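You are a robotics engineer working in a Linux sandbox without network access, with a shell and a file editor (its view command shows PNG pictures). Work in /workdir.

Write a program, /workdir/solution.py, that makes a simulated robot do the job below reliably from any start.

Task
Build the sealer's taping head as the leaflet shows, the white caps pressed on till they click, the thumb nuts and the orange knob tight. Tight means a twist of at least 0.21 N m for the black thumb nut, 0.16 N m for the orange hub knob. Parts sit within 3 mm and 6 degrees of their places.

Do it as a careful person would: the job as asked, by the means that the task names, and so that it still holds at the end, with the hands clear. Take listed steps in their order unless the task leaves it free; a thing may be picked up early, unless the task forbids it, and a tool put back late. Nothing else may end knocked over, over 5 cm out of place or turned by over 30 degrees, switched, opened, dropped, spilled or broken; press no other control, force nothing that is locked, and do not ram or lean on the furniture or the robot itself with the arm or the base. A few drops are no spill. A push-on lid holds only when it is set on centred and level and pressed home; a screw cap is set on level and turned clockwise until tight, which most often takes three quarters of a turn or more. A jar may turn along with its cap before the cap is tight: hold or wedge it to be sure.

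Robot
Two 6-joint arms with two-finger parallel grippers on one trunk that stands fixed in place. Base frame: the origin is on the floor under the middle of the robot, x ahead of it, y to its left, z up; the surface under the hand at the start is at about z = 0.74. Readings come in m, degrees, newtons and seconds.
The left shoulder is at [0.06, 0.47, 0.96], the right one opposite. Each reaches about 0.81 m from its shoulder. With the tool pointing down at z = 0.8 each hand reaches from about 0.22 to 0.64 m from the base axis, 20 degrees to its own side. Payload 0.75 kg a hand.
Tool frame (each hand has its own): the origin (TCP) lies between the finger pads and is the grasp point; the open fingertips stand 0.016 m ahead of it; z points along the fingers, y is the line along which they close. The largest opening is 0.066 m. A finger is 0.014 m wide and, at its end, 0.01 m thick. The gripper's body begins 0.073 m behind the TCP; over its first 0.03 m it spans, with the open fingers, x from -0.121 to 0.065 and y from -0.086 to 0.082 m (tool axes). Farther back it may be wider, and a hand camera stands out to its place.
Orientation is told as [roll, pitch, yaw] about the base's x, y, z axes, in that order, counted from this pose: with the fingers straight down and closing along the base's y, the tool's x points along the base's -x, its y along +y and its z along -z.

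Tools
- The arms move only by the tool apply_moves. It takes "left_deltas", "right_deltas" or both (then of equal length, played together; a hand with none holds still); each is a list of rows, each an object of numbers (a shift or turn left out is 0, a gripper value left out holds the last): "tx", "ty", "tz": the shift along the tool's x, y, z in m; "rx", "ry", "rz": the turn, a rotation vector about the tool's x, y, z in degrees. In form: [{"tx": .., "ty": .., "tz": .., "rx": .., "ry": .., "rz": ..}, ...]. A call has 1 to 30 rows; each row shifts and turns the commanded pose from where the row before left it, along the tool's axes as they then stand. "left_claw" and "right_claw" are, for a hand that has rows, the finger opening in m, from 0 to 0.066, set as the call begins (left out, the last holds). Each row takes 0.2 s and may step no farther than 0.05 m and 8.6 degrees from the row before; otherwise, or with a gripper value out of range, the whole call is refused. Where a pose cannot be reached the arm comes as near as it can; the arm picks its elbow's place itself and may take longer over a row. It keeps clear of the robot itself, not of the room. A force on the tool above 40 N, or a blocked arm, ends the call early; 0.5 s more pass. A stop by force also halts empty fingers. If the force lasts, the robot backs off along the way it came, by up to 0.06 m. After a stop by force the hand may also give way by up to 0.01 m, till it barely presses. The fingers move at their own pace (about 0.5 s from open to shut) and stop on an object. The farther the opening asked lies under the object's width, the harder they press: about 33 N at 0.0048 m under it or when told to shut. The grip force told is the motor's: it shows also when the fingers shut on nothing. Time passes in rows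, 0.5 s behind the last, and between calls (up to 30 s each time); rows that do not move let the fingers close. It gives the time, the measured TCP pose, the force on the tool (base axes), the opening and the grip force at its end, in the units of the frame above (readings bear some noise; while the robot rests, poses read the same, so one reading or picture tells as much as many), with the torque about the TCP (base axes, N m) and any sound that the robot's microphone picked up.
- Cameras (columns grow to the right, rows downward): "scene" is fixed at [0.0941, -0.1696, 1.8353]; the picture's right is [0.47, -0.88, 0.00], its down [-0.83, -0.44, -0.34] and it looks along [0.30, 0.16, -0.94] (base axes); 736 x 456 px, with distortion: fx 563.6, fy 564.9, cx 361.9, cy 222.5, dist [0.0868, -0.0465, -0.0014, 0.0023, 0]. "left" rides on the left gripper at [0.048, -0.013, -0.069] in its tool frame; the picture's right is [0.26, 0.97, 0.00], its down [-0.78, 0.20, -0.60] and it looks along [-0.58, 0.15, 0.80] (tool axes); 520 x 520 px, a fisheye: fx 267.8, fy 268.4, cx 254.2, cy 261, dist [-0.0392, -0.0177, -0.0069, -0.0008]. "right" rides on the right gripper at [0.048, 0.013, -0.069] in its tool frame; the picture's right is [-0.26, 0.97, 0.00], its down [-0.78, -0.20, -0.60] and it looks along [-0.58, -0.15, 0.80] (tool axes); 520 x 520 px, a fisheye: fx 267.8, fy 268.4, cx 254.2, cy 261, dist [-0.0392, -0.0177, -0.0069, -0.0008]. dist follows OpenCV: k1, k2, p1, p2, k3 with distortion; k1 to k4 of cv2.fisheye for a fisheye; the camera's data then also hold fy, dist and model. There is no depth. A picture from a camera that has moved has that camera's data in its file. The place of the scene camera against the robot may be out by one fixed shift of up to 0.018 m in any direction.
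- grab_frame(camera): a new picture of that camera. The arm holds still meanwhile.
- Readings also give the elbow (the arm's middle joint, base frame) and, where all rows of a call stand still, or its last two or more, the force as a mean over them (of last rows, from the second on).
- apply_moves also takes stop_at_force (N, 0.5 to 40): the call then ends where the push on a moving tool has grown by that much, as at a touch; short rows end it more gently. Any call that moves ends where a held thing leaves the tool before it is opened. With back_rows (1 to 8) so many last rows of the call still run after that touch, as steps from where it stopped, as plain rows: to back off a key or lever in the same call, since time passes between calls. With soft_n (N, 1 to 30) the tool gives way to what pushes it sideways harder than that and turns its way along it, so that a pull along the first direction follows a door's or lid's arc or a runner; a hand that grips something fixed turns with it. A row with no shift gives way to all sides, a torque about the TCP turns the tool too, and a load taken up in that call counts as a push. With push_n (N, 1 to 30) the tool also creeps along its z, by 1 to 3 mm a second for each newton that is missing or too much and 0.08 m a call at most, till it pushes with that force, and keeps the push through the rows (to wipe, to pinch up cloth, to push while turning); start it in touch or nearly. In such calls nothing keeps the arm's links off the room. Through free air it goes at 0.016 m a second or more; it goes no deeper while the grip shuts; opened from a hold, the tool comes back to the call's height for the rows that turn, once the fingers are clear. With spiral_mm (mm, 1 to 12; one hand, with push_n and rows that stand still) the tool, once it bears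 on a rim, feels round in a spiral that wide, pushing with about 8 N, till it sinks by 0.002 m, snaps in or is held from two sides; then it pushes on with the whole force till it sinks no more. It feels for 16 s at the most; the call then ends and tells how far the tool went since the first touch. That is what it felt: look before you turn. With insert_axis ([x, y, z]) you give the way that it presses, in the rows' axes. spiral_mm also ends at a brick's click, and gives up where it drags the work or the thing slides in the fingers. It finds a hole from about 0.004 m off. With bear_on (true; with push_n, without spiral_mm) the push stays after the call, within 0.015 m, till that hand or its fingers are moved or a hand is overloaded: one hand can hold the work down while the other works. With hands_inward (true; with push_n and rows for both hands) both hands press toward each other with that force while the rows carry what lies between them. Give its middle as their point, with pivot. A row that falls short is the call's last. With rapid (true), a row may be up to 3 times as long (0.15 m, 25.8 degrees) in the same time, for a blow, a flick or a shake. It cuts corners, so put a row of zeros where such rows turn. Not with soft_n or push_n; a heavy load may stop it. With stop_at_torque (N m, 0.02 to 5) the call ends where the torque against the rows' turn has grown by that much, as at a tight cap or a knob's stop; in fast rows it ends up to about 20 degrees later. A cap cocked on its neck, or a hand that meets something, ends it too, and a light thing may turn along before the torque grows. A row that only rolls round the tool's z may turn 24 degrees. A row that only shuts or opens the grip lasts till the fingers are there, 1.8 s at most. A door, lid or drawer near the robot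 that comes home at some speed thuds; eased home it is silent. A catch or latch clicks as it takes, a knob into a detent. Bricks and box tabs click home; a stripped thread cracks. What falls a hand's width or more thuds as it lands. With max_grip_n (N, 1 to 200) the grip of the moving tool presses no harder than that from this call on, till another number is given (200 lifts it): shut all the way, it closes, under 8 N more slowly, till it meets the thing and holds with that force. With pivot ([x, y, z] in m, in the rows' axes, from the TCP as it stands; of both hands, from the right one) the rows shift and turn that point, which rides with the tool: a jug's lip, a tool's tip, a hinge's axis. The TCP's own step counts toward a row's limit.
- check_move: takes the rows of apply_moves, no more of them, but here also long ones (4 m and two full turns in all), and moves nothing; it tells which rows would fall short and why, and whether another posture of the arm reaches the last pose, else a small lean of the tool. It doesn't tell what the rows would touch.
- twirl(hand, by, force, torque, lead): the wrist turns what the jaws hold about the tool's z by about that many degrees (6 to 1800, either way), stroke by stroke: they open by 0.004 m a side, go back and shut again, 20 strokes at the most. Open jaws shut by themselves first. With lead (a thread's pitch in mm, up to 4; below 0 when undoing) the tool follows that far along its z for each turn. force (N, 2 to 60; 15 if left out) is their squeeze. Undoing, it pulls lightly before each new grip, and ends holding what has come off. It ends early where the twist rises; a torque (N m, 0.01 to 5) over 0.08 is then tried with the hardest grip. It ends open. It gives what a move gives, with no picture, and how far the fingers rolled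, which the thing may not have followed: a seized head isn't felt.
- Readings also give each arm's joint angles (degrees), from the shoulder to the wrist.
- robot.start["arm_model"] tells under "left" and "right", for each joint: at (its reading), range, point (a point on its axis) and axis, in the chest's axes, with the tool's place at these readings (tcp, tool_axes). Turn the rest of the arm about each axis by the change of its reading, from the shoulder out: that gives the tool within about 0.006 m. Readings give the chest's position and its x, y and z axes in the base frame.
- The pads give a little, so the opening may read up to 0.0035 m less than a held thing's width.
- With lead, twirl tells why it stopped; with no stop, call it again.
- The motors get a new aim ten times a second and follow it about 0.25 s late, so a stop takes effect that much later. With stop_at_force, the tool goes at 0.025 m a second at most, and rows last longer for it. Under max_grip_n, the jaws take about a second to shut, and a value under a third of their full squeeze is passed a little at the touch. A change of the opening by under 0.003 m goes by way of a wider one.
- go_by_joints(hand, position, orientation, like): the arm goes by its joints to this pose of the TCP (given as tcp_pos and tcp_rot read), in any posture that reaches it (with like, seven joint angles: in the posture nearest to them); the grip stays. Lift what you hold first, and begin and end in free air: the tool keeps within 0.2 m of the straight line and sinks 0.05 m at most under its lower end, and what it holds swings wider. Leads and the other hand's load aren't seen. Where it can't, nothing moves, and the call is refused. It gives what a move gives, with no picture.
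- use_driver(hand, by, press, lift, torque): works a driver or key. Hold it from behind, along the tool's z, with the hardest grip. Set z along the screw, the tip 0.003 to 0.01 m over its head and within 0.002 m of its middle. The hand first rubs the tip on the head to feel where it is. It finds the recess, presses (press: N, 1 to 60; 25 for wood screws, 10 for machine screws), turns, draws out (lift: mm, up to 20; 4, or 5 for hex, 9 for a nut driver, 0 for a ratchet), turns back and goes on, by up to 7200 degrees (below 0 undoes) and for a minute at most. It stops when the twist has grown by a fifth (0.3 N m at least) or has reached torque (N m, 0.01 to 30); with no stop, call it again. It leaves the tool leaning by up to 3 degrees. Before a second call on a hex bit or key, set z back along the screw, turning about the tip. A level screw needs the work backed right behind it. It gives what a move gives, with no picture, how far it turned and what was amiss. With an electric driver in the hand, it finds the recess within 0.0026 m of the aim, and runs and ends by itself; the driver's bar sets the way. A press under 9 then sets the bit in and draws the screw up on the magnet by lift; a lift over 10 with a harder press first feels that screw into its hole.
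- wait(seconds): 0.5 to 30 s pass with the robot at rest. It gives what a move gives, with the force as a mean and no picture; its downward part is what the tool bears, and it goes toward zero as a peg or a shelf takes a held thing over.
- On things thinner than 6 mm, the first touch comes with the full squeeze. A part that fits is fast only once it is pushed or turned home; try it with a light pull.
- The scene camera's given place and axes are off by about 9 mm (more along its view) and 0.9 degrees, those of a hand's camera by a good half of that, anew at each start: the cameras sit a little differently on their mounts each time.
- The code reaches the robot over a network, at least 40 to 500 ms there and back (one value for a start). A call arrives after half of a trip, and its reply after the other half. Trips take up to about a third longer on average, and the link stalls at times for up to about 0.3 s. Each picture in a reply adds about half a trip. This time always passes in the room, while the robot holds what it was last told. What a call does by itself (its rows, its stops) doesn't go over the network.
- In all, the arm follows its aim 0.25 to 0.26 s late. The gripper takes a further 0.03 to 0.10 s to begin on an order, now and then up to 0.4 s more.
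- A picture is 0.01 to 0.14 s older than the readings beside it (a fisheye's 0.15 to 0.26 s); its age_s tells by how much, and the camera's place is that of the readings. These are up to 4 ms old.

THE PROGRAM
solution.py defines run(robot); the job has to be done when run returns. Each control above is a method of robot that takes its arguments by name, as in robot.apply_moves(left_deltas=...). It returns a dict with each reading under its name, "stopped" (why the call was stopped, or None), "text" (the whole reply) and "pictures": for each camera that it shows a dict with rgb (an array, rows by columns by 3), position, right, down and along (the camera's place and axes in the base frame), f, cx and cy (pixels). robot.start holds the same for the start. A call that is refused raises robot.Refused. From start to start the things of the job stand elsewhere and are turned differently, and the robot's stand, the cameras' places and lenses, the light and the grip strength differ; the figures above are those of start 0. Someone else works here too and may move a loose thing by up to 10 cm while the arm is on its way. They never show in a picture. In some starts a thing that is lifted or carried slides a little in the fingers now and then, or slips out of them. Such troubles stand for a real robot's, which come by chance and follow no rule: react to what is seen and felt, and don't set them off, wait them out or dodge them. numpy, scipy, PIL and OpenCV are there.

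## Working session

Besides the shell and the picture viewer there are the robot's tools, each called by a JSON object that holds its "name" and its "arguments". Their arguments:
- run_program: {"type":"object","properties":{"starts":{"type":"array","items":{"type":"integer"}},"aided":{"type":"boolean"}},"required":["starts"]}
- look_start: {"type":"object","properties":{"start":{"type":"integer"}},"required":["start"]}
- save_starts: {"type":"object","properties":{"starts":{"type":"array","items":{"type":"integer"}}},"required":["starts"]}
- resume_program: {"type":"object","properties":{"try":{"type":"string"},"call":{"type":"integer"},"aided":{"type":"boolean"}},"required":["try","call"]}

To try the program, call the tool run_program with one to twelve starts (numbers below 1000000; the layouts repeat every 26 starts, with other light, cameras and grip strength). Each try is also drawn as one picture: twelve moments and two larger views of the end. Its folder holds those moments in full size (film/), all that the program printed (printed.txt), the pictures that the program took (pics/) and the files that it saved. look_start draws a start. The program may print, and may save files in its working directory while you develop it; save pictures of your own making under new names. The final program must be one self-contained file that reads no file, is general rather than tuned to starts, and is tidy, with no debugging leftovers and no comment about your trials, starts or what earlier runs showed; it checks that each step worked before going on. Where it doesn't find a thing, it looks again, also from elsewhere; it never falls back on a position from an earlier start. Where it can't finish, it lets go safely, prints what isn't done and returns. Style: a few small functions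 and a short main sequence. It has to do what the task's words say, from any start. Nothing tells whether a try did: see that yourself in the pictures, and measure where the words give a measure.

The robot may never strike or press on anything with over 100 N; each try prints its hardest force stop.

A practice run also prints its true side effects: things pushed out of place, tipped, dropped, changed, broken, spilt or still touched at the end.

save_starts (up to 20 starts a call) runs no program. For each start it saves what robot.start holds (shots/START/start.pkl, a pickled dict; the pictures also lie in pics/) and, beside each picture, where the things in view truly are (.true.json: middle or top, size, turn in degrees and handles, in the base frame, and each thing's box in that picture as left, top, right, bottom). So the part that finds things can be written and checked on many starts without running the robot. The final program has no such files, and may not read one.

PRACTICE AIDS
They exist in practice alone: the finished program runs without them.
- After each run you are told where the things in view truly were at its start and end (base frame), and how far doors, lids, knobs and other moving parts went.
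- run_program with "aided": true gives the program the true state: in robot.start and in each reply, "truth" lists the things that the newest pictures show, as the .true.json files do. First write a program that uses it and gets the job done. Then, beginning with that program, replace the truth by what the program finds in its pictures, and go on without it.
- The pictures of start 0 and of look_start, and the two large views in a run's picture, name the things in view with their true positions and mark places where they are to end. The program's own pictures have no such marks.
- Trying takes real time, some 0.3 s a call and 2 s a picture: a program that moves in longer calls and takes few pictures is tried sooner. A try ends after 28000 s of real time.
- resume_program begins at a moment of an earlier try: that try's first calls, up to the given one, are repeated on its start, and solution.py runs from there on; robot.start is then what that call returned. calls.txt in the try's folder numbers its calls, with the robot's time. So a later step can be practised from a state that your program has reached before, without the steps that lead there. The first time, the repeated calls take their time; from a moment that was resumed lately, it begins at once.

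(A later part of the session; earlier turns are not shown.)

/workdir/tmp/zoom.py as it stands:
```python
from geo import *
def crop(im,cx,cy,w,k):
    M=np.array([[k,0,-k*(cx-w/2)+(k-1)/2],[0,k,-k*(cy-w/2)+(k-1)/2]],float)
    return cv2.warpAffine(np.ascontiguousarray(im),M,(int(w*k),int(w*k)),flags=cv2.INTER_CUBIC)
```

```bash
cd /workdir; cat src/d_hand.py src/e_kinematics.py src/f_find.py; cat dev/log.py
```

```text
# ---------------------------------------------------------------- the hand, in tool axes

def line(a, b, n):
    return np.linspace(a, b, n, dtype=float)


def cage(*levels):
    """Points on the edges of a tapering box, whose levels are (z, x from, x to, y from, y to)."""
    rings = np.array([[(x0, y0, z), (x1, y0, z), (x1, y1, z), (x0, y1, z)] for z, x0, x1, y0, y1 in levels], float)
    return np.vstack([line(rings, np.roll(rings, 1, 1), 5).reshape(-1, 3), line(rings[1:], rings[:-1], 5).reshape(-1, 3)])


FINGER = [cage((16.3, -1.5, 8.5, 0, 1.5), (-35, -19, 19, 4.5, 23)),
          cage((-35, -19, 19, 4.5, 23), (-42, -22, 27, 5, 25), (-54, -26, 28, 6, 27), (-73, -26, 22, 6, 27))]
FINGER_EDGES = [line((-2.3, .2, 13.9), (-22.6, 5.55, -45), 30), line((8.9, 2.2, 14.2), (18.5, 22, -32.4), 30),
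                line((.5, 0, 16.3), (6.5, 0, 16.3), 5)]


def both_fingers(points, gap):
    return [(points + (0, gap / 2, 0)) * (1, side, 1) for side in (1, -1)]


def finger_edges(eye, gap):
    """Points on the outline of the open fingers, with outward normals."""
    points, normals = [], []
    for edge in FINGER_EDGES:
        for run, inner in zip(both_fingers(edge, gap), both_fingers(np.array((2, 5, -12)), gap)):
            normal = unit(np.cross(run - eye, run[-1] - run[0]))
            points.append(run)
            normals.append(normal * np.sign(((run - inner) * normal).sum(1))[:, None])
    return np.vstack(points), np.vstack(normals)


def true_mount(view, told, gap):
    """The camera's true pose on the tool, found from where it sees the open fingers."""
    view.T, black = told, COLOURS['black'][view.code]
    points, normals = finger_edges(view.eye, gap)
    shift, steps = np.zeros(3), np.indices((11, 11, 11)).reshape(3, -1).T - 5
    for size in (3, 1):
        shifts = shift + size * steps
        inside, outside = (view.at(black, view.pixels(points + side * size * normals - shifts[:, None]))
                           for side in (-.7, .7))
        shift = shifts[np.argsort((outside - inside).mean(1))[:5]].mean(0)
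    start = pose(shift) @ told

    def look(motion, span):
        view.T = inv(motion) @ start
        points, normals = finger_edges(view.eye, gap)
        found = trace(view, points, normals, np.full(len(points), 'black'), np.full(len(points), True), span)
        return found._replace(points=put(motion, points))

    return inv(align(look, pose(start[:3, 3]), (5, 5, 5, .2, .2, .2), 10)[0]) @ start


def blank_hand(view, tool, gap, only_front=False):
    """Masks the fingers in a view; only their front faces hide what is held between them."""
    parts = [part[part[:, 0] > 8] if only_front else part for part in FINGER]
    view.blank([put(tool, points) for part in parts for points in both_fingers(part, gap)], 3)


# ---------------------------------------------------------------- the arms' geometry

SHOULDER = {'left': np.array((60., 470, 960)), 'right': np.array((60., -470, 960))}
UPPER_ARM, FOREARM, HAND = np.array((60., 0, 300)), 300, 199.8
DOWN = np.diag((-1., 1, -1))


def poses(places, rots):
    places, rots = np.asarray(places), np.asarray(rots)
    T = np.zeros(np.broadcast_shapes(places.shape[:-1], rots.shape[:-2]) + (4, 4))
    T[..., :3, :3], T[..., :3, 3], T[..., 3, 3] = rots, places, 1
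    return T


def about(axis, degrees):
    """Turns about one of the axes 0, 1, 2, for any array of angles."""
    angle, i, j = np.radians(degrees), (axis + 1) % 3, (axis + 2) % 3
    rots = np.zeros(np.shape(angle) + (3, 3))
    rots[..., axis, axis], rots[..., i, i], rots[..., j, j] = 1, np.cos(angle), np.cos(angle)
    rots[..., j, i], rots[..., i, j] = np.sin(angle), -np.sin(angle)
    return rots


def links_of(side, q):
    """The places and axes of the six joints, and the tool's pose."""
    rot, axes = np.eye(3), []
    for k, axis in enumerate((2, 1, 1, 2, 1, 2)):
        rot = rot @ about(axis, q[..., k])
        axes.append(rot[..., axis])
        if k == 1:
            elbow = SHOULDER[side] + rot @ UPPER_ARM
    wrist = elbow + FOREARM * axes[3]
    places = np.stack(np.broadcast_arrays(SHOULDER[side], SHOULDER[side], elbow, wrist, wrist, wrist), -2)
    return places, np.stack(axes, -2), poses(wrist + HAND * axes[5], rot)


def tool_of(side, q):
    return links_of(side, q)[2]


def joints_of(side, T):
    """The joint angles for tool poses, elbow up."""
    wrist = T[..., :3, 3] - HAND * T[..., :3, 2] - SHOULDER[side]
    upper, crank = length(UPPER_ARM), np.arctan2(UPPER_ARM[0], UPPER_ARM[2])
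    bend = np.arccos(np.clip((length(wrist) ** 2 - upper ** 2 - FOREARM ** 2) / (2 * upper * FOREARM), -1, 1))
    lean = np.arctan2(length(wrist[..., :2]), wrist[..., 2])
    lean = lean - np.arctan2(FOREARM * np.sin(bend), upper + FOREARM * np.cos(bend))
    waist = np.arctan2(wrist[..., 1], wrist[..., 0])
    M = np.swapaxes(about(2, np.degrees(waist)) @ about(1, np.degrees(lean + bend)), -1, -2) @ T[..., :3, :3]
    return np.degrees(np.stack([waist, lean - crank, bend + crank, np.arctan2(M[..., 1, 2], M[..., 0, 2]),
                                np.arccos(np.clip(M[..., 2, 2], -1, 1)), np.arctan2(M[..., 2, 1], -M[..., 2, 0])], -1))


class Model:
    """How an arm's true geometry differs from its readings, learnt from pictures of the base plate.

    The 18 errors are the joints' offsets, the base's shift and turn, and the camera's shift and turn."""
    SPREAD = np.diag((.3, .4, .3, 2.5, 2, 2.2, 1.5, 1.2, 1, .2, .35, .15, .6, .6, .6, .3, .3, .06))
    SPREAD[(0, 7, 6), (3, 3, 4)] = -.78, -2, 6.6

    def __init__(self, side, mount):
        self.side, self.first_mount, self.errors, self.sightings = side, mount, np.zeros(18), []

    @property
    def base(self):
        return pose(SHOULDER[self.side] + self.errors[6:9], spin(self.errors[9:12])) @ pose(-SHOULDER[self.side])

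    @property
    def mount(self):
        return self.first_mount @ pose(self.errors[12:15], spin(self.errors[15:]))

    def tool(self, q):
        return self.base @ tool_of(self.side, q + self.errors[:6])

    def joints(self, T):
        return joints_of(self.side, inv(self.base) @ T) - self.errors[:6]

    def add_sighting(self, q, camera_on_plate, information):
        doubt = inv(information) + np.diag(np.repeat((.3, .05), 3) ** 2)
        self.sightings.append((q, camera_on_plate, np.linalg.cholesky(inv(doubt)).T))

    def misfit(self, scaled_errors, plate_pose):
        self.errors = self.SPREAD @ scaled_errors
        q, cameras, weights = map(np.array, zip(*self.sightings))
        seen, expected = plate_pose @ cameras, self.tool(q) @ self.mount
        miss = np.c_[(seen - expected)[:, :3, 3], spin_of(seen[:, :3, :3] @ np.swapaxes(expected[:, :3, :3], 1, 2))]
        miss = np.einsum('nij,nj->ni', weights, miss)
        return np.r_[scaled_errors, (miss / (1 + length(miss)[:, None] ** 2 / 25) ** .25).ravel()]


def calibrate(models, plate, plate_known=True):
    """Fits the arms' errors, and the plate's place unless that is known, to all sightings."""
    start = plate.T

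    def misfit(x):
        plate.T = start if plate_known else start @ pose((*10 * x[:2], 0), turn('z', x[2]))
        return np.concatenate([x[:3] / 20] + [model.misfit(part, plate.T)
                                              for model, part in zip(models, x[3:].reshape(-1, 18))])

    first = np.concatenate([np.zeros(3)] + [np.linalg.solve(Model.SPREAD, model.errors) for model in models])
    misfit(least_squares(misfit, first, method='lm', max_nfev=8 * len(first), ftol=1e-4).x)


# ---------------------------------------------------------------- finding things

def plate_guesses(view):
    """Poses at which a yellow slab of the plate's size might lie on the table."""
    points = grid(np.arange(100, 750, 8), np.arange(-450, 450, 8), [TABLE + 16])[:, :, 0]
    pixels = view.pixels(points)
    yellow = (COLOURS['yellow'][view.at(view.code, pixels)] - .35) * view.at(view.clear, pixels)
    for yaw in (0, -12, 12, -24, 24):
        local = grid(np.arange(-160, 161, 8), np.arange(-160, 161, 8)) @ turn('z', yaw)[:2, :2]
        score = cv2.filter2D(yellow.astype(np.float32), -1, (abs(local) < (55, 150)).all(-1).astype(np.float32))
        score[(abs(points[..., :2] - (430, 0)) > (160, 220)).any(-1)] = 0
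        yield pose(points.reshape(-1, 3)[score.argmax()] - (0, 0, 16), turn('z', yaw))


def first_sight_of_plate(view):
    """The plate as this view, whose pose is only roughly known, puts it; the view's pose is corrected to match."""
    start, best = view.T, (0, None, view.T)
    for guess in plate_guesses(view):
        view.T, plate = start, Thing('plate', guess)
        fit_things([plate], [view], [], (20, 20, 6, 2, 2, 6), 40)
        fit_things([plate], [view], [], (10, 10, 6, 2, 2, 3), 20)
        level = pose((*plate.T[:2, 3], TABLE), turn('z', spin_of(plate.T[:3, :3])[2]))
        best = max(best, (support([plate], [view], [])[0], level, level @ inv(plate.T) @ start), key=lambda b: b[0])
    view.T = best[2]
    return Thing('plate', best[1]) if best[0] > .3 else None


UPRIGHT, LYING, UPTURNED = (turn('y', angle) for angle in (0, 90, 180))
CYLINDER = [(UPRIGHT, [0]), (LYING, range(0, 180, 12))]
ONE_SIDED = [(UPRIGHT, [0]), (UPTURNED, [0]), (LYING, range(0, 360, 20))]
ANY_YAW = [(UPRIGHT, range(0, 360, 4))]
SWING = ANY_YAW + [(turn('x', side), range(0, 360, 6)) for side in (90, -90)]
# For each kind: how many there are, and the ways it can rest with the yaws at which each looks different.
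STOCK = {
    'board': (1, ANY_YAW), 'leaflet': (1, [(turn('y', -62), range(-30, 31, 2))]), 'cover': (1, ANY_YAW),
    'roll': (1, [(UPRIGHT, [0])]), 'hub': (1, [(UPRIGHT, range(0, 120, 10))]),
    'black arm': (1, SWING), 'blue arm': (1, SWING),
    'link': (1, [(UPRIGHT, range(0, 180, 2))]), 'rack': (1, []),
    'red roller': (1, CYLINDER), 'black roller': (1, CYLINDER), 'brass roller': (1, CYLINDER),
    'knob': (1, [(UPRIGHT, range(0, 60, 10)), (UPTURNED, range(0, 60, 10)), (LYING, range(0, 360, 20))]),
    'white roller': (2, CYLINDER), 'nut': (3, ONE_SIDED), 'cap': (2, ONE_SIDED), 'tube': (3, CYLINDER)}
FURNITURE, SCREWS, FASTENERS = ('plate', 'board', 'leaflet', 'rack'), ('nut', 'knob'), ('nut', 'knob', 'cap')
LEVELS = TABLE + np.array((0, 10, 16, 80))


class Volume:
    """For each cell of a box and each colour, the share of the views that see this colour there."""
    CELL, LOW, HIGH = 3, np.array((190, -790, TABLE + 2)), np.array((860, 790, TABLE + 102))
    CHANNELS = ['green', 'brass', 'red', 'orange', 'blue', 'wood', 'brown', 'black', 'white', 'grey']
    ALIKE = {'yellow': ['brass'], 'steel': ['grey', 'white'], 'grey': ['grey', 'white'], 'white': ['white', 'grey'],
             'bush': ['white', 'grey'], 'core': ['wood'], 'ruddy': ['red', 'orange'], 'hole': []}

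    def __init__(self, views, on_table=None):
        self.cells = grid(*(np.arange(a, b, self.CELL) for a, b in zip(self.LOW, self.HIGH)))
        self.shares = np.zeros(self.cells.shape[:3] + (len(self.CHANNELS),), np.uint8)
        self.unseen = np.zeros(self.cells.shape[:3], np.uint8)
        table = np.stack([COLOURS[c] * 255 for c in self.CHANNELS], 1).astype(np.uint8)
        for k in range(0, len(self.cells), 16):
            cells = self.cells[k:k + 16]
            total, weights = np.zeros(self.shares[k:k + 16].shape, np.float32), np.zeros(cells.shape[:3], np.float32)
            for view in views:
                near = (length(cells[:, :, 0] - view.eye) < 480) & (view.at(view.clear, view.pixels(cells[:, :, 0])) > 0)
                pixels = view.pixels(cells[near])
                weight = view.at(view.clear, pixels) * np.float32(300 / length(cells[near] - view.eye)) ** 2
                weights[near] += weight
                total[near] += table[view.at(view.code, pixels)] * weight[..., None]
            self.shares[k:k + 16] = total / (weights[..., None] + .2)
            self.unseen[k:k + 16] = 255 * .2 / (weights + .2)
        if on_table is None:
            green = cv2.erode(np.uint8(self.shares[:, :, 0, 0] > 150), np.ones((5, 5)))
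            on_table = cv2.dilate(cv2.fillConvexPoly(0 * green, cv2.convexHull(cv2.findNonZero(green)), 1), np.ones((3, 3)))
        self.on_table, self.open = on_table, self.shares * cv2.dilate(on_table, np.ones((9, 9)))[..., None, None]

    def holds(self, thing):
        """Whether the thing is over the table."""
        cell = np.clip((thing.centre - self.LOW)[:2] / self.CELL, 0, np.array(self.on_table.shape) - 1).astype(int)
        return thing.kind == 'leaflet' or self.on_table[tuple(cell)]

    def channels(self, colour):
        return [self.CHANNELS.index(c) for c in self.ALIKE.get(colour, [colour])]

    def explain(self, thing):
        """Takes a thing's own colours out of the cells above and below it."""
        if thing.kind == 'leaflet':
            local = put(inv(thing.T), self.cells[:, :, 0])
            self.open[(abs(local[..., 1]) < 225) & (local[..., 2] < 15)] = 0
        for solid, frame in zip(thing.shape.solids, thing.shape.frames):
            ring = outline(solid._replace(r=solid.r + 3), 2)[0]
            points = put(thing.T @ frame, [(*p, z) for p in ring for z in (solid.z0, solid.z1)])
            hull = cv2.convexHull(np.rint((points - self.LOW)[:, 1::-1] / self.CELL).astype(np.int32))
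            under = cv2.fillConvexPoly(0 * self.on_table, hull, 1) > 0
            haze = points[:, 2].max() + (20 if 'grey' in self.ALIKE.get(solid.colour, '') else 200)
            for channel in self.channels(solid.colour):
                self.open[under, :int((haze - self.LOW[2]) / self.CELL), channel] = 0

    def guesses(self, kind, rest, yaws, count):
        """Scores and poses at which the colours inside a thing of this kind fit and those round it do not."""
        shape, found = SHAPES[kind], []
        channel = self.channels(shape.solids[0].colour)[0]
        fresh, seen = np.pad(self.open[..., channel], 1), np.pad(self.shares[..., channel] + self.unseen, 1, 'edge')

        def share(volume, cells, offsets):
            index = np.clip(cells[:, None] + np.rint(offsets / self.CELL).astype(int) + 1, 1, np.array(volume.shape) - 1)
            return volume[index[..., 0], index[..., 1], index[..., 2]].mean(1) / 255

        lowest = (shape.rims[:, :3] @ rest[2]).min()
        inside, outside = shape.probes(rest)
        first = inside[inside[:, 2].argmax()]
        anchors = np.argwhere(self.open[..., channel] > 110)
        feet = self.LOW[2] + self.CELL * anchors[:, 2] - first[2] + lowest
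        anchors = anchors[abs(feet[:, None] - LEVELS[:1 if kind in FURNITURE else 4 if kind in SCREWS else 3]).min(1) <= 1.5]
        for yaw in yaws:
            rot, cells = turn('z', yaw), anchors
            for probes, keep in ((8, 300 + 6000 // len(yaws)), (80, 20 + 1000 // len(yaws))):
                score = share(fresh, cells, (inside[:probes] - first) @ rot.T)
                score -= .8 * share(seen, cells, (outside[:probes] - first) @ rot.T)
                best = np.argsort(-score)[:keep]
                cells, score = cells[best], score[best]
            found += zip(score, poses(self.LOW + self.CELL * cells - rot @ first, rot @ rest))
        found = sorted((f for f in found if f[0] > .15), key=lambda f: -f[0])
        places = np.array([T for _, T in found]).reshape(-1, 4, 4)
        centres, axes = places[:, :3] @ (*shape.centre, 1), places[:, :3, 0 if shape.radius > 55 else 2]
        left, chosen = np.arange(len(found)), []
        while len(left) and len(chosen) < count:
            chosen.append(left[0])
            left = left[(length(centres[left] - centres[left[0]]) > 12) | (axes[left] @ axes[left[0]] < .7)]
        return [found[k] for k in chosen]


def views_of(thing, views, count=5):
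    """The views that show the thing largest."""
    points = put(thing.T, thing.shape.rims[::4, :3])
    worth = [view.at(view.clear, view.pixels(points)).mean() / length(thing.centre - view.eye) ** 2 for view in views]
    return [views[k] for k in np.argsort(worth)[::-1][:count] if worth[k] > 0] or views[:1]


def levelled(T):
    """The nearest turn at which the pose's z axis is upright or level."""
    twist = np.cross(T[:3, 2], unit(T[:3, 2] * ((0, 0, 1) if abs(T[2, 2]) > .7 else (1, 1, 0))))
    return spin(np.degrees(np.arcsin(length(twist))) * unit(twist)) @ T[:3, :3]


def settle(thing, views, scene):
    """Fits a thing freely, and takes it to rest level on a known surface if that fits the views about as well."""
    lean = min(10, 500 / thing.shape.radius)
    fit_things([thing], views, scene, (5, 5, 5, lean, lean, 8), 10 if thing.shape.radius < 70 else 20)
    free, thing.support, thing.level = thing.T, support([thing], views, scene)[0], False
    T = pose(thing.centre, levelled(free)) @ pose(-thing.shape.centre)
    drop = LEVELS - put(T, thing.shape.rims[:, :3])[:, 2].min()
    if abs(drop).min() < 4 and free[:3, 2] @ T[:3, 2] > .96 and thing.support > .15:
        thing.T = pose((0, 0, drop[abs(drop).argmin()])) @ T
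        fit_things([thing], views, scene, (2, 2, .5, .1, .1, 3), 3)
        flat = support([thing], views, scene)[0]
        thing.level = flat > .88 * thing.support
        thing.T, thing.support = (thing.T, flat) if thing.level else (free, thing.support)


def intrudes(thing, others):
    """Whether the thing reaches into the table or into one of the others."""
    points = put(thing.T, thing.shape.skin[::len(thing.shape.skin) // 150])
    return points[:, 2].min() < TABLE - 2.5 - thing.shape.radius / 30 or any(
        np.mean(other.shape.distance(put(inv(other.T), points)) < -2) > .06
        or (other.kind == thing.kind and length(other.centre - thing.centre) < 12) for other in others)


def credit(thing, scene, phantoms):
    """The thing's support, less if it is small and rests on nothing known or was found wanting there before."""
    points = put(thing.T, thing.shape.skin[::len(thing.shape.skin) // 150]) - (0, 0, 3)
    floats = thing.shape.radius < 45 and points[:, 2].min() > TABLE + 1 and all(
        other.shape.distance(put(inv(other.T), points)).min() > 1 for other in scene)
    doubts = sum(other.kind == thing.kind and length(other.centre - thing.centre) < 10 for other in phantoms)
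    return thing.support * .7 ** (floats + doubts)


def rack_guesses(views, scene):
    """The rack is mostly hidden by the cover, but the link lies across its rails."""
    places = [pose((*put(link.T, (x, y, 0))[:2], TABLE), turn('z', spin_of(link.T[:3, :3])[2] + yaw))
              for link in scene if link.kind == 'link'
              for x in (-10, 0, 10) for y in range(-80, 81, 20) for yaw in (-6, 0, 6)]
    racks = [Thing('rack', T) for T in places]
    return sorted(racks, key=lambda rack: -support([rack], views_of(rack, views, 3), scene, 6)[0])[:6]


def find(kind, count, volume, views, scene, phantoms):
    """The things of this kind, up to count of them, that the views bear out."""
    queue, tried, found = list(enumerate(rack_guesses(views, scene))) if kind == 'rack' else [], [], []
    for rest in STOCK[kind][1]:
        things = [(score, Thing(kind, T)) for score, T in volume.guesses(kind, *rest, 60 if kind == 'tube' else 6 * count)]
        by_edges = sorted(things, key=lambda entry: -support([entry[1]], views_of(entry[1], views, 3), [], 4)[0])
        things = dict.fromkeys(thing for pair in zip(things, by_edges) for _, thing in pair)
        queue += zip(range(8 * count), things)
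    for rank, thing in sorted(queue, key=lambda entry: entry[0]):
        if rank > 2 * count and sum(thing.support > (.3 if kind in ('board', 'leaflet') else .42) for thing in found) == count:
            break
        seen_in = views_of(thing, views, 5 if thing.shape.radius < 100 else 8)
        settle(thing, seen_in, scene)
        fits = [thing]
        for shift in (-7, 7) if .2 < thing.support < .42 and abs(thing.T[2, 2]) < .3 and kind != 'leaflet' else ():
            fits.append(Thing(kind, thing.T @ pose((0, 0, shift))))
            settle(fits[-1], seen_in, scene)
        for fit in fits:
            fit.support = credit(fit, scene, phantoms)
        tried, found = [t for t in tried + fits if t.support > .23], []
        for thing in sorted(tried, key=lambda t: -t.support):
            if len(found) < count and volume.holds(thing) and not intrudes(thing, scene + found):
                found.append(thing)
    return found


def take_stock(views, scene, on_table=None, phantoms=()):
    """Adds to the scene all that it lacks and the views show; gives the map of the table top."""
    volume = Volume(views, on_table)
    for thing in scene:
        volume.explain(thing)
    for kind, (count, _) in STOCK.items():
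        count -= sum(thing.kind == kind for thing in scene)
        for thing in find(kind, count, volume, views, scene, phantoms) if count else ():
            scene.append(thing)
            volume.explain(thing)
    return volume.on_table
import pickle,time,traceback,builtins,sys
np.set_printoptions(precision=1,suppress=True,linewidth=220)
class Dev: calls=0; t=0; snaps=[]; f=None; bench=None; view=None; depth=0; part=0; limit=4500
def L(*a):
    Dev.f=Dev.f or open('log.txt','w'); builtins.print('%4d %6.1f'%(Dev.calls,Dev.t),*a,file=Dev.f,flush=True)
def wrap(owner,name,before=None,after=None):
    get=(lambda: globals()[name]) if owner is None else (lambda: getattr(owner,name)); old=get()
    def new(*a,**k):
        s=before(*a,**k) if before else None
        r=old(*a,**k)
        if after: after(r,s,*a,**k)
        return r
    globals().__setitem__(name,new) if owner is None else setattr(owner,name,new)
STD=('time:','left_','right_','chest','left joints','right joints','stops so far','truth')
def f1(a): return '['+' '.join('%.1f'%x for x in np.ravel(a))+']'
def f2(a): return '['+' '.join('%.2f'%x for x in np.ravel(a))+']'
def P6(T): return f1(T[:3,3])+f1(spin_of(T[:3,:3]))
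def FT(arm): return 'F'+f1(arm.readings[arm.side+'_force'])+' T'+f2(arm.readings[arm.side+'_torque'])
def _call(r,s,arm,name,**k):
    Dev.calls+=1; R=arm.readings; Dev.t=R['time']
    odd=[l for l in R['text'].split('\n') if l and not l.startswith(STD)] if name!='grab_frame' else []
    opt=' '.join('%s=%s'%(a,np.round(b,3) if not isinstance(b,str) else b) for a,b in k.items() if 'deltas' not in a and a!='insert_axis')
    if name!='grab_frame' and (odd or R['stopped'] or 'push' in opt or 'claw=0.0 ' in opt+' '): L('  call',opt,'gap %.1f'%arm.gap,'grip',R[arm.side+'_finger_force'],FT(arm),' | '.join(odd).replace('; the commanded pose is now the measured one','').replace(' (the readings are from after the stop)',''))
    if odd and not getattr(Dev,'keys',0) and 'sound' in ' '.join(odd): Dev.keys=1; L('KEYS',list(R))
    if R['stopped']: L('  .',[l for l in R['text'].split('\n') if l.startswith('stops so far')])
wrap(Arm,'call',after=_call)
def _look(v,s,arm):
    v.n=Dev.calls; v.side=arm.side; v.gap=arm.gap; v.mount=arm.model.mount; p=dict(arm.readings['pictures'][arm.side]); p['rgb']=cv2.imencode('.jpg',p['rgb'],[1,95,cv2.IMWRITE_JPEG_SAMPLING_FACTOR,cv2.IMWRITE_JPEG_SAMPLING_FACTOR_444])[1]
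    pickle.dump(dict(pic=p,T=v.T,side=arm.side,gap=arm.gap,mount=v.mount,q=v.q,gain=v.gain,truth=arm.readings.get('truth')),open('v%04d.pkl'%v.n,'wb'))
wrap(Arm,'look',after=_look)
def _fol(r,s,arm,path,free=True,**k):
    T=path[-1]; p=arm.grip[:3,3] if arm.held else (0,0,0); e=put(arm.tool,p)-put(T,p)
    L('   %s %s n%d to %s miss %s%s %s'%(arm.side[0],'free' if free else 'touch',len(path),f1(put(T,p)),f1(e),f1(spin_of(arm.tool[:3,:3]@T[:3,:3].T)),FT(arm)))
    pickle.dump(dict(n=Dev.calls,t=Dev.t,side=arm.side,free=free,held=arm.held and arm.held.kind,q0=s[0],aim0=s[1],bias0=s[2],target=arm.joints(np.array(path)),q=arm.q,aim=arm.aim,sent=Dev.sent,k=k,way=arm.landing[0],ok=r),open('moves.pkl','ab'))
wrap(Arm,'follow',lambda arm,*a,**k:(arm.q,arm.aim,arm.bias.copy()),_fol)
wrap(Arm,'send',lambda arm,aims,*a,**k:setattr(Dev,'sent',np.array(aims)))
def snap(tag,views,things,T0,scene):
    pickle.dump(dict(tag=tag,views=[(v.n,v.T) for v in views],ks=[scene.index(t) for t in things if t in scene],T0=T0,scene=[(t.kind,t.T,t.loose) for t in scene]),open('snaps.pkl','ab'))
def _ft0(things,*a,**k): Dev.depth+=1; return things[0].T
def _ft(r,T0,things,views,scene,spread,a=None,b=None,**kw):
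    Dev.depth-=1
    if Dev.depth: return
    thing=things[0]; frame=a if isinstance(a,np.ndarray) else b
    F=pose(thing.centre) if frame is None else frame; d=inv(F)@thing.T@inv(T0)@F; s=support(things,views[-1:],scene)
    L('  fit',thing.kind,'v%d'%views[-1].n,'moved',P6(d),'sup %.2f/%d'%s,'at',f1(thing.centre),'yaw %.1f'%yaw_of(thing.T) if 'arm' in thing.kind else ''); snap('fit' if scene else 'grip',views,things,T0,scene or Dev.bench.scene)
wrap(None,'fit_things',_ft0,_ft); wrap(None,'search_fit',_ft0,_ft)
def _fc(r,T0,view,things,scene,spread,reach):
    if Dev.depth: return
    p=put(view.T,(0,0,120)); d=view.T@inv(T0); L('  cam v%d'%view.n,'moved',f1(put(d,p)-p)+f2(spin_of(d[:3,:3])),'sup',*['%.2f/%d'%support([t],[view],scene) for t in things]); snap('cam',[view],things,T0,scene)
wrap(None,'fit_camera',lambda v,*a:v.T,_fc)
def describe(t): return '%s(%.0f %.0f %.0f t%.0f%s s%.2f)'%(t.kind,*t.centre,np.degrees(np.arccos(np.clip(t.T[2,2],-1,1))),'L' if t.level else '',t.support)
def _in(*a,**k): Dev.depth+=1; return time.process_time(),list(Dev.bench.scene) if Dev.bench else []
def _ts(r,s,views,scene,*a):
    Dev.depth-=1; L('stock %.0fs'%(time.process_time()-s[0]),len(scene),' '.join(describe(t) for t in scene if t not in s[1]))
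    pickle.dump(dict(views=[(v.n,v.T) for v in views],scene=[(t.kind,t.T,t.loose,t.level) for t in scene],before=[(t.kind,t.T,t.loose,t.level) for t in s[1]],on_table=r),open('stock%04d.pkl'%Dev.calls,'wb'))
wrap(None,'take_stock',_in,_ts)
def _out(*a,**k): Dev.depth-=1
wrap(None,'first_sight_of_plate',_in,_out)
def tiltof(T): return np.degrees(np.arccos(np.clip(-T[2,2],-1,1)))*(1 if T[2,0]<=0 else -1)
def _pm(b,m,seat):
    if m.arm is None: return L('MOVE none',describe(m.thing))
    L('MOVE',describe(m.thing),m.arm.side,'cost %.1f open %.0f tilt %.0f>%.0f'%(m.cost,m.opening,tiltof(m.source@m.grasp),tiltof(m.target@m.grasp)),'tcp',f1(m.grasp[:3,3]),'final' if m.final else 'via',f1(m.target[:3,3]))
wrap(None,'carry_out',_pm)
def note(name,owner=None): wrap(owner,name,lambda *a,**k:L(' '+name.upper()))
for n in('put_down','aim_at','lower','recover','set_aside','examine','tighten','press_home','centre_swings','reach_for','stand_back'): note(n)
for n in('search_near','search_all'): note(n,Bench)
def _mi(self,*a): Exception.__init__(self,*a); L('MISHAP',*a,'<',' < '.join(f.name for f in traceback.extract_stack()[-2:-9:-1] if f.name!='new'))
Mishap.__init__=_mi
wrap(None,'examine',after=lambda r,s,b,seat,*a:L('DONE' if seat.done else 'ON' if seat.part in b.scene else 'NOT ON',seat.kind))
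for n in('slip_on','start_thread'): wrap(None,n,lambda arm,seat,ab,w,n=n:L(' '+n.upper(),w,f1(on_seat(seat,arm))),lambda r,s,arm,seat,ab,w:L('  ->',r,f1(on_seat(seat,arm)),FT(arm)))
wrap(None,'lower',after=lambda r,s,arm,seat,d:L('  lowered',f1(on_seat(seat,arm)),'for %.0f'%d,FT(arm)))
wrap(None,'turn_once',after=lambda r,s,arm,seat,tools,limit=None:L('  stroke n%d'%len(tools),limit,'->',r))
wrap(None,'line_up',after=lambda r,s,arm,T,tol:L('  lined',tol,f1((arm.tool@arm.grip-T@arm.grip)[:3,3])))
wrap(None,'centre_swings',after=lambda r,s,b:L('CENTRED' if r else 'NOT CENTRED',*['%.1f'%x.yaw_of(x.part.T) for x in b.stages[0]]))
wrap(Arm,'push',after=lambda r,s,arm,*a,**k:L('  pushed to',f1((arm.tool@arm.grip)[:3,3] if arm.held else arm.tool[:3,3]),FT(arm)))
def _nm(r,t,*a):
    if time.process_time()-t>10: L('  planned in %.0fs'%(time.process_time()-t))
wrap(None,'next_move',lambda *a:time.process_time(),_nm)
def _fp(b,seat):
    save_state(b)
    if Dev.t>Dev.limit: raise KeyboardInterrupt
wrap(None,'fit_part',_fp)
def _cap(arm,*a,**k):
    if Dev.t>Dev.limit+300: raise KeyboardInterrupt
wrap(Arm,'call',_cap)
def print(*a): L('PRINT',*a,traceback.format_exc() if sys.exc_info()[0] else ''); builtins.print(*a)
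def _bi(b,robot): Dev.bench=b
wrap(Bench,'__init__',_bi)
def save_state(bench,extra=None):
    keep=[(a.robot,a.readings) for a in bench.arms]
    for a in bench.arms: a.robot=a.readings=None
    import io; f=io.BytesIO(); f.write(pickle.dumps(plain((bench,extra)))); open('state%04d.pkl'%Dev.calls,'wb').write(f.getvalue())
    for a,k in zip(bench.arms,keep): a.robot,a.readings=k
def plain(o,memo=None):
    memo={} if memo is None else memo
    if id(o) in memo: return memo[id(o)]
    if type(o).__name__ in('Bench','Arm','Model','Thing','Seat'):
        d=memo[id(o)]={'__cls':type(o).__name__}; d.update({k:plain(v,memo) for k,v in o.__dict__.items()}); return d
    if isinstance(o,(list,tuple)): return type(o)(plain(x,memo) for x in o)
    if isinstance(o,dict): return {k:plain(v,memo) for k,v in o.items()}
    return o
def unplain(o,memo=None):
    memo={} if memo is None else memo
    if id(o) in memo: return memo[id(o)]
    if isinstance(o,dict) and '__cls' in o:
        x=memo[id(o)]=object.__new__(globals()[o['__cls']]); x.__dict__.update({k:unplain(v,memo) for k,v in o.items() if k!='__cls'}); return x
    if isinstance(o,(list,tuple)): return type(o)(unplain(x,memo) for x in o)
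    if isinstance(o,dict): return {k:unplain(v,memo) for k,v in o.items()}
    return o
def load_state(path,robot):
    bench,extra=unplain(pickle.load(open(path,'rb'))); R=dict(robot.start); Dev.bench=bench; Dev.calls=int(path[-8:-4])
    for a in bench.arms: a.robot,a.readings=robot,R
    return bench,extra
```

```bash
cd /workdir; cat ov.sh lg.sh so.sh; cat tmp/sv.py tmp/zv.py tmp/ed1.py; ls runs/017_start52 | grep -v '^v[0-9]' | head -60; grep -n "MOVE\|MISHAP\|PRINT\|stock\|DONE\|NOT ON" runs/017_start52/log.txt | cut -c1-230 | tail -50
```

```text
#!/bin/bash
# ov.sh run : overview of the events of a run
grep -E 'MOVE|MISHAP|DONE|NOT ON| ON |CENTRED|UNFIN|TIME|PRINT|heard|Error' runs/$1/log.txt | sed -E 's/  */ /g; s/^ //; s/^([0-9]+) ([0-9]+)\.[0-9]/\1/; s/ roller//g; s/ open [0-9]+//; s/ tcp \[[^]]*\]//; s/final \[.*//; s/ < (fit_part|carry_out|run|<module>).*//; s/call .*heard/heard/; s/cost /c/; s/tilt //; s/ (l|r)(eft|ight) / \1 /; s/\.[0-9]([] ])/\1/g' | cut -c1-${W:-120} | awk '{printf "%s%s", ($2=="MOVE"?"\n":" | "), $0} END{print ""}'
#!/bin/bash
# lg.sh run from to [all]
awk -v a=$2 -v b=$3 '$1+0>=a && $1+0<=b' runs/$1/log.txt | sed "s/  */ /g; s/^ //; s/-0\.0\b/0/g; s/\b0\.0\b/0/g; s/\b0\././g; s/^\([0-9]*\) \([0-9]*\)\.[0-9]/\1 \2/" | if [ -z "$4" ]; then grep -v ' free n\| touch n'; else cat; fi | cut -c1-${W:-220}
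#!/bin/bash
# so.sh run... : insertion attempts
for r in "$@"; do awk -v r=${r#*start} '/MOVE/{k=$4; if($5 ~ /^(arm|roller)/) k=k substr($5,1,1); sub(/\(.*/,"",k); for(i=5;i<14;i++) if($i=="left"||$i=="right") h=substr($i,1,1)} /SLIP_ON|START_THREAD/{s=$0; sub(/.*(SLIP_ON|START_THREAD) /,"",s); n=$1; sp=""} /first touch/{sp="SP"} /  -> /{if(s!=""){t=$0; sub(/.*-> /,"",t); sub(/ F\[.*/,"",t); print k,r":"n,h,s,sp,t; s=""}}' runs/$r/log.txt; done | sed 's/True/ok/; s/False/FAIL/; s/-0\.0/0/g; s/\b0\././g' | sort -s -k1,1 | awk '{k=$1; $1=""; printf "%s%s", (k!=p? "\n"k":" : " |"), $0; p=k} END{print ""}'
from dv import *
def snaps(run):
    f=open(f'/workdir/runs/{run}/snaps.pkl','rb'); o=[]
    while True:
        try: o.append(pickle.load(f))
        except EOFError: return o
def vload(run,n,T=None):
    d=pickle.load(open(f'/workdir/runs/{run}/v{n:04d}.pkl','rb')); p=dict(d['pic']); p['rgb']=cv2.imdecode(p['rgb'],1); v=View(p,d['gain']); v.T=d['T']; v.n=n; v.q=d['q']; v.mount=d['mount']; v.gap=d['gap']; v.side=d['side']
    blank_hand(v,v.T@inv(d['mount']),d['gap'])
    if T is not None: v.T=T
    return v
def mk(e):
    t=Thing(e[0],e[1])
    if len(e)>2: t.loose=e[2]
    if len(e)>3: t.level=e[3]
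    return t
def state(run,n):
    S=[s for s in snaps(run) if s['views'][-1][0]==n]
    if not S: return vload(run,n),[],[]
    s=S[-1]; sc=[mk(e) for e in s['scene']]; return vload(run,n,s['views'][-1][1]),sc,[sc[k] for x in S for k in x["ks"]]
if __name__=='__main__':
    ims=[]; run=sys.argv[1]; k=float(sys.argv[2])
    for a in sys.argv[3:]:
        if 'start' in a: run=a; continue
        v,sc,th=state(run,int(a.rstrip('r'))); im=overlay(v,[] if a[-1]=='r' else th,sc,k,False).copy(); cv2.putText(im,a,(5,20),0,.6,(255,255,0),2); ims.append(im)
    import os; os.system('rm -f /workdir/tmp/m0.png'); sheet(ims,min(len(ims),int(1600/(520*k))))
"""zv.py RUN width n... : crops round the fitted things (n + 'r': raw)"""
from sv import *
ims=[]; run=sys.argv[1]; w=float(sys.argv[2])
for a in sys.argv[3:]:
    if 'start' in a: run=a; continue
    v,sc,th=state(run,int(a.rstrip('r'))); t=[x for x in th if x.kind not in('plate',)][0]
    im=zoomed(v,t,None if a[-1]=='r' else sc,w,400).copy(); cv2.putText(im,a,(5,20),0,.6,(255,255,0),2); ims.append(im)
import os; os.system('rm -f /workdir/tmp/m0.png'); sheet(ims,min(len(ims),4))
import re
def sub(f,a,b,n=1):
    p='/workdir/src/'+f; s=open(p).read(); assert s.count(a)>=1,(f,a); assert n!=1 or s.count(a)==1,(f,a,s.count(a)); open(p,'w').write(s.replace(a,b))
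def between(f,a,b,new):
    p='/workdir/src/'+f; s=open(p).read(); i=s.index(a); j=s.index(b,i); open(p,'w').write(s[:i]+new+s[j:])
calls.txt
film
film.png
log.txt
moves.pkl
pics
printed.txt
snaps.pkl
solution.py
state0063.pkl
state0088.pkl
state0149.pkl
state0183.pkl
state0244.pkl
state0323.pkl
state0369.pkl
stock0063.pkl
46:  63  149.3 stock 84s 24 board(478 -275 754 t0L s0.37) leaflet(773 1 874 t61 s0.50) cover(519 487 774 t0L s0.63) roll(558 132 764 t0L s0.49) hub(601 -57 772 t0L s0.39) black arm(429 261 773 t0L s0.47) blue arm(606 241 773 t0L s
47:  63  149.3 MOVE black arm(429 261 773 t0L s0.47) left cost 0.0 open 40 tilt 0>0 tcp [0.0 2.0 46.0] final [413.0 149.6 756.0]
82:  88  209.0 DONE black arm
83:  88  209.0 MOVE blue arm(606 241 773 t0L s0.54) left cost 2.9 open 40 tilt 0>0 tcp [0.0 2.0 46.0] via [352.0 238.6 740.0]
100: 106  273.1 MOVE blue arm(352 281 773 t0L s0.41) left cost 0.9 open 40 tilt -20>-20 tcp [0.9 -1.6 45.3] final [412.8 -50.4 756.0]
136: 132  332.2 DONE blue arm
160: 149  372.4 MOVE link(473 342 761 t0L s0.44) left cost 0.7 open 36 tilt 10>10 tcp [18.9 0.0 9.7] final [411.9 67.3 770.0]
211: 183  442.6 DONE link
212: 183  442.6 MOVE red roller(362 -283 775 t0L s0.75) right cost 0.5 open 66 tilt 20>20 tcp [-1.6 0.9 32.7] final [340.5 104.3 762.0]
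299: 244  570.0 DONE red roller
300: 244  570.0 MOVE black roller(461 -462 764 t0L s0.64) right cost 0.0 open 66 tilt 0>0 tcp [2.0 0.0 32.0] final [341.0 -5.6 762.0]
421: 323  758.8 DONE black roller
422: 323  758.8 MOVE cap(655 -152 746 t0L s0.60) right cost 2.4 open 36 tilt 30>30 tcp [-4.6 -2.6 21.6] final [343.0 100.3 814.0]
494: 369  860.2 DONE cap
495: 369  860.2 MOVE hub(601 -57 772 t0L s0.39) right cost 1.2 open 40 tilt 30>30 tcp [-2.0 1.1 63.9] via [620.0 -98.0 740.0]
512: 386  902.5 MOVE roll(558 132 764 t0L s0.49) left cost 0.0 open 42 tilt -0>0 tcp [-38.8 24.7 38.0] via [588.0 178.0 740.0]
529: 403  947.3 MOVE nut(321 -55 748 t0L s0.53) right cost 0.3 open 45 tilt 5>5 tcp [0.3 1.2 20.1] via [312.0 -64.0 740.0]
545: 418  991.1 MOVE hub(620 -99 773 t0L s0.37) right cost 1.1 open 40 tilt 30>30 tcp [-2.0 1.1 63.9] via [620.0 -98.0 740.0]
562: 434 1024.5 MOVE nut(312 -64 748 t0L s0.45) right cost 0.3 open 45 tilt -0>0 tcp [0.5 1.9 20.0] via [312.0 -64.0 740.0]
578: 448 1059.1 MOVE tube(344 -101 770 t0L s0.48) right cost 0.1 open 34 tilt -5>-5 tcp [1.0 1.7 41.8] via [306.0 52.0 740.0]
597: 466 1108.7 MOVE tube(306 52 770 t0L s0.39) left cost 0.0 open 34 tilt -0>0 tcp [2.0 0.0 42.0] via [306.0 52.0 740.0]
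615: 486 1180.1 MOVE roll(588 178 764 t0L s0.49) left cost 0.0 open 42 tilt 0>0 tcp [-40.8 21.3 38.0] via [588.0 178.0 740.0]
633: 502 1217.9 MOVE tube(361 -150 770 t0L s0.48) right cost 0.0 open 34 tilt 0>0 tcp [-0.5 -1.9 42.0] via [306.0 -128.0 740.0]
652: 520 1276.1 MOVE tube(306 -127 770 t0L s0.55) right cost 0.0 open 34 tilt 0>0 tcp [1.0 -1.7 42.0] via [306.0 -128.0 740.0]
669: 536 1321.4 MOVE nut(446 -157 753 t90L s0.32) right cost 2.8 open 45 tilt -5>-5 tcp [13.8 0.0 5.8] via [342.0 -96.4 753.6]
684: 550 1356.5 MOVE nut(340 -104 754 t90L s0.52) right cost 1.9 open 39 tilt -5>-5 tcp [5.8 0.0 8.5] via [345.5 -98.4 753.6]
701: 566 1391.8 MOVE knob(300 -215 752 t9 s0.45) right cost 1.6 open 53 tilt 14>5 tcp [0.8 -0.5 25.1] via [334.0 -144.0 740.0]
717: 582 1435.3 MOVE knob(335 -144 750 t0L s0.38) right cost 1.9 open 53 tilt 25>25 tcp [-1.7 1.0 22.0] via [530.0 -80.0 740.0]
733: 597 1473.0 MOVE nut(565 -190 758 t0L s0.57) right cost 0.7 open 45 tilt -5>-5 tcp [-1.4 -2.4 19.8] via [336.0 -146.0 740.0]
749: 613 1515.3 MOVE nut(336 -145 748 t0L s0.32) right cost 0.7 open 45 tilt -5>-5 tcp [-1.4 -2.4 19.8] via [336.0 -146.0 740.0]
766: 628 1546.6 MOVE tube(492 -259 780 t0L s0.42) right cost 0.3 open 34 tilt 10>10 tcp [1.4 -1.4 42.3] via [306.0 -34.0 740.0]
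785: 646 1594.9 MOVE tube(307 -34 770 t0L s0.54) left cost 0.2 open 34 tilt -5>-5 tcp [-1.4 1.4 49.8] via [306.0 188.0 740.0]
802: 665 1657.7 PRINT Not finished: the cap could not be fitted: it took too many moves. Not fitted: cap, white roller, brass roller, white roller, tube, tube, tube, cover, nut, nut, nut, hub, roll, knob. Traceback (most recent ca
```

```bash
cd /workdir; sed -n 46p runs/017_start52/log.txt | tr ')' '\n' | cut -c1-80 | tr '\n' ')' ; echo; cat tmp/dv.py | head -40; cat tmp/t30.py
```

```text
  63  149.3 stock 84s 24 board(478 -275 754 t0L s0.37) leaflet(773 1 874 t61 s0.50) cover(519 487 774 t0L s0.63) roll(558 132 764 t0L s0.49) hub(601 -57 772 t0L s0.39) black arm(429 261 773 t0L s0.47) blue arm(606 241 773 t0L s0.54) link(473 342 761 t0L s0.44) rack(478 411 748 t0L s0.59) red roller(362 -283 775 t0L s0.75) black roller(461 -462 764 t0L s0.64) brass roller(732 -270 766 t0L s0.67) knob(300 -215 752 t9 s0.45) white roller(417 -365 777 t0L s0.65) white roller(461 -316 777 t0L s0.59) nut(565 -190 758 t0L s0.57) nut(321 -55 748 t0L s0.53) nut(446 -157 753 t90L s0.32) cap(655 -152 746 t0L s0.60) cap(602 26 746 t0L s0.46) tube(361 -150 770 t0L s0.48) tube(344 -101 770 t0L s0.48) tube(492 -259 780 t0L s0.42))
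from sol import *
from geo import log,start,sheet,truth
from zoom import crop
import pickle,sys,time
np.set_printoptions(precision=2,suppress=True,linewidth=200)
R0=np.diag([-1.,1,-1])
from models0 import NAMES
def tcp(st,h): return pose(1000*np.array(st[h+'_tcp_pos']),turn('xyz',st[h+'_tcp_rot'])@R0)
_m={}
def mounts(s,h):
    if (s,h) not in _m:
        st=start(s); v=View(st['pictures'][h]); told=inv(tcp(st,h))@v.T; _m[s,h]=told,true_mount(v,told,66)
    return _m[s,h]
def mkview(l,s):
    h=l['cam']; told,m=mounts(s,h); v=View(l['pic']); v.read=v.T@inv(told); v.T=v.read@m; v.mount=m; v.hand=h; v.q=l['st'][h+'_joint angles']
    blank_hand(v,v.read,l['st'][h+'_finger_gap']*1000); return v
def overlay(v,things,scene,k=1.5,dim=True):
    im=(255*(np.clip(v.rgb,0,255)/255.)**.8*(np.where(v.clear,1,.6)[...,None] if dim else 1)).astype(np.uint8); im=cv2.resize(im,None,fx=k,fy=k,interpolation=cv2.INTER_CUBIC)
    for t in things:
        f=trace(v,*visible_edges(v,t,scene),2)
        if not len(f.points): continue
        w=match(f,np.zeros(len(f.points)),2)[1]
        for u,wi in zip(v.pixels(f.points),w): cv2.circle(im,tuple(np.rint(((u+.5)*k-.5)*16).astype(int)),9,(0,255,255) if wi>.25 else (255,0,255),-1,cv2.LINE_AA,4)
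    return im[::-1,::-1]
def truth_things(s,SH):
    out=[]
    for t in truth(s%26):
        n=NAMES[t['name']].replace('_',' ')
        if t['tilt']>1: continue
        sh=SH[n]; P=sh.rims[:,:3]; c=(P.min(0)+P.max(0))/2
        if n in('hub','knob'): c[:2]=0
        R=turn('z',t['yaw']+(90 if n=='cover' else 0)); p=1000*np.array(t['centre'])-R@c; p[2]=1000*t['foot_top_z'][0]
        th=Thing(n,pose(p,R)); th.shape=sh; out.append(th)
    return out
def coarse_cam(v,things,scene,sig=(10,10,10,2,2,2),rng=np.random.default_rng(0)):
    E=[]
    for t in things:
        p,n,c,o=visible_edges(v,t,scene); k=np.flatnonzero(o&~np.isin(c,('steel','hole','bush','core','grey')))
        k=k[np.linspace(0,len(k)-1,min(len(k),int(8+t.shape.radius/4))).astype(int)]; E.append((p[k],n[k],c[k]))
    p,n,c=map(np.concatenate,zip(*E)); x=np.zeros(6); C=np.diag(np.square(sig)).astype(float); e=v.eye.copy()
from dv import *
class FA:
    def __init__(s,side): s.side=side; s.model=Model(side,np.eye(4)); s.bad_poses=[]
def fake(S):
    b=object.__new__(Bench); b.arms=[FA('left'),FA('right')]; b.scene=S; b.plate=S[0]; b.phantoms=[]; b.stages=leaflet_steps(b.plate); P=S[0].T
    c=grid(*(np.arange(a,b_,3) for a,b_ in zip(Volume.LOW[:2],Volume.HIGH[:2]))); b.on_table=np.uint8((c[...,0]>P[0,3]-160)&(abs(c[...,1]-P[1,3])<645))
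    def loose(kind):
        t=[t for t in b.scene if t.kind==kind and t.loose]
        if not t: raise Unfinished('none')
        return t
    b.loose=loose
    return b
def tilt(T): return np.degrees(np.arccos(np.clip(-T[2,2],-1,1)))*(1 if T[2,0]<=0 else -1)
def ang(t): return '' if t.T[2,2]>.95 else '(%.0f)'%np.degrees(np.arccos(t.T[2,2].clip(-1,1)))
def simulate(b,stop=None):
    o=''
    for k,seat in enumerate(b.seats):
        if k==stop: return seat
        cleared=[]; o+=' | '+seat.kind; t0=time.time()
        for n in range(7):
            try: m=next_move(b,seat,cleared)
            except Unfinished: o+=' NONE'; break
            t=m.thing
            if not np.isfinite(m.cost): o+=ang(t)+' FAIL'; break
            o+=' %s%s%s%.1f[%.0f>%.0f]'%('' if t.kind==seat.kind else '<'+t.kind+'>',ang(t),m.arm.side[0],m.cost,tilt(m.source@m.grasp),tilt(m.target@m.grasp))
            t.T=m.target
            if m.final: break
            t.T=resting(t.kind,t.centre[:2],levelled(t.T))
        b.forget(t); b.scene.append(seat.part); seat.done=True
        try:
            if seat.kind in SCREWS:
                arm,tools=best_stroke(b.arms,b.terrain(seat.part),seat.part,*TURNING[seat.kind][:2]); o+=' {%s %d t%.0f}'%(arm.side[0],15*len(tools)-15,tilt(tools[0]))
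            if seat.kind=='cap':
                arm,tool=best_grasp(b.arms,b.terrain(seat.part),seat.part,PRESSING,0); o+=' {%s t%.0f}'%(arm.side[0],tilt(tool))
            if any(seat is st[-1] for st in b.stages):
                for sw in b.stages[0]:
                    hold=PINCHING['cap' if b.stages[1][-1].done else 'axle']; arm,tool=best_grasp(b.arms,b.terrain(),Thing(sw.kind,sw.T),hold,hold.width+24); o+=' {pinch %s t%.0f}'%(arm.side[0],tilt(tool))
        except (Mishap,Unfinished) as e: o+=' {FAIL %s}'%e
        if time.time()-t0>12: o+=' %.0fs'%(time.time()-t0)
    return o
if __name__=='__main__':
  for s in map(int,sys.argv[1:]):
    b=fake(scene_of(s)); t0=time.time(); o=simulate(b)
    print(s,b.plate.T[:2,3].round(),'%.0fs'%(time.time()-t0),o.replace(' roller',''),flush=True)
```

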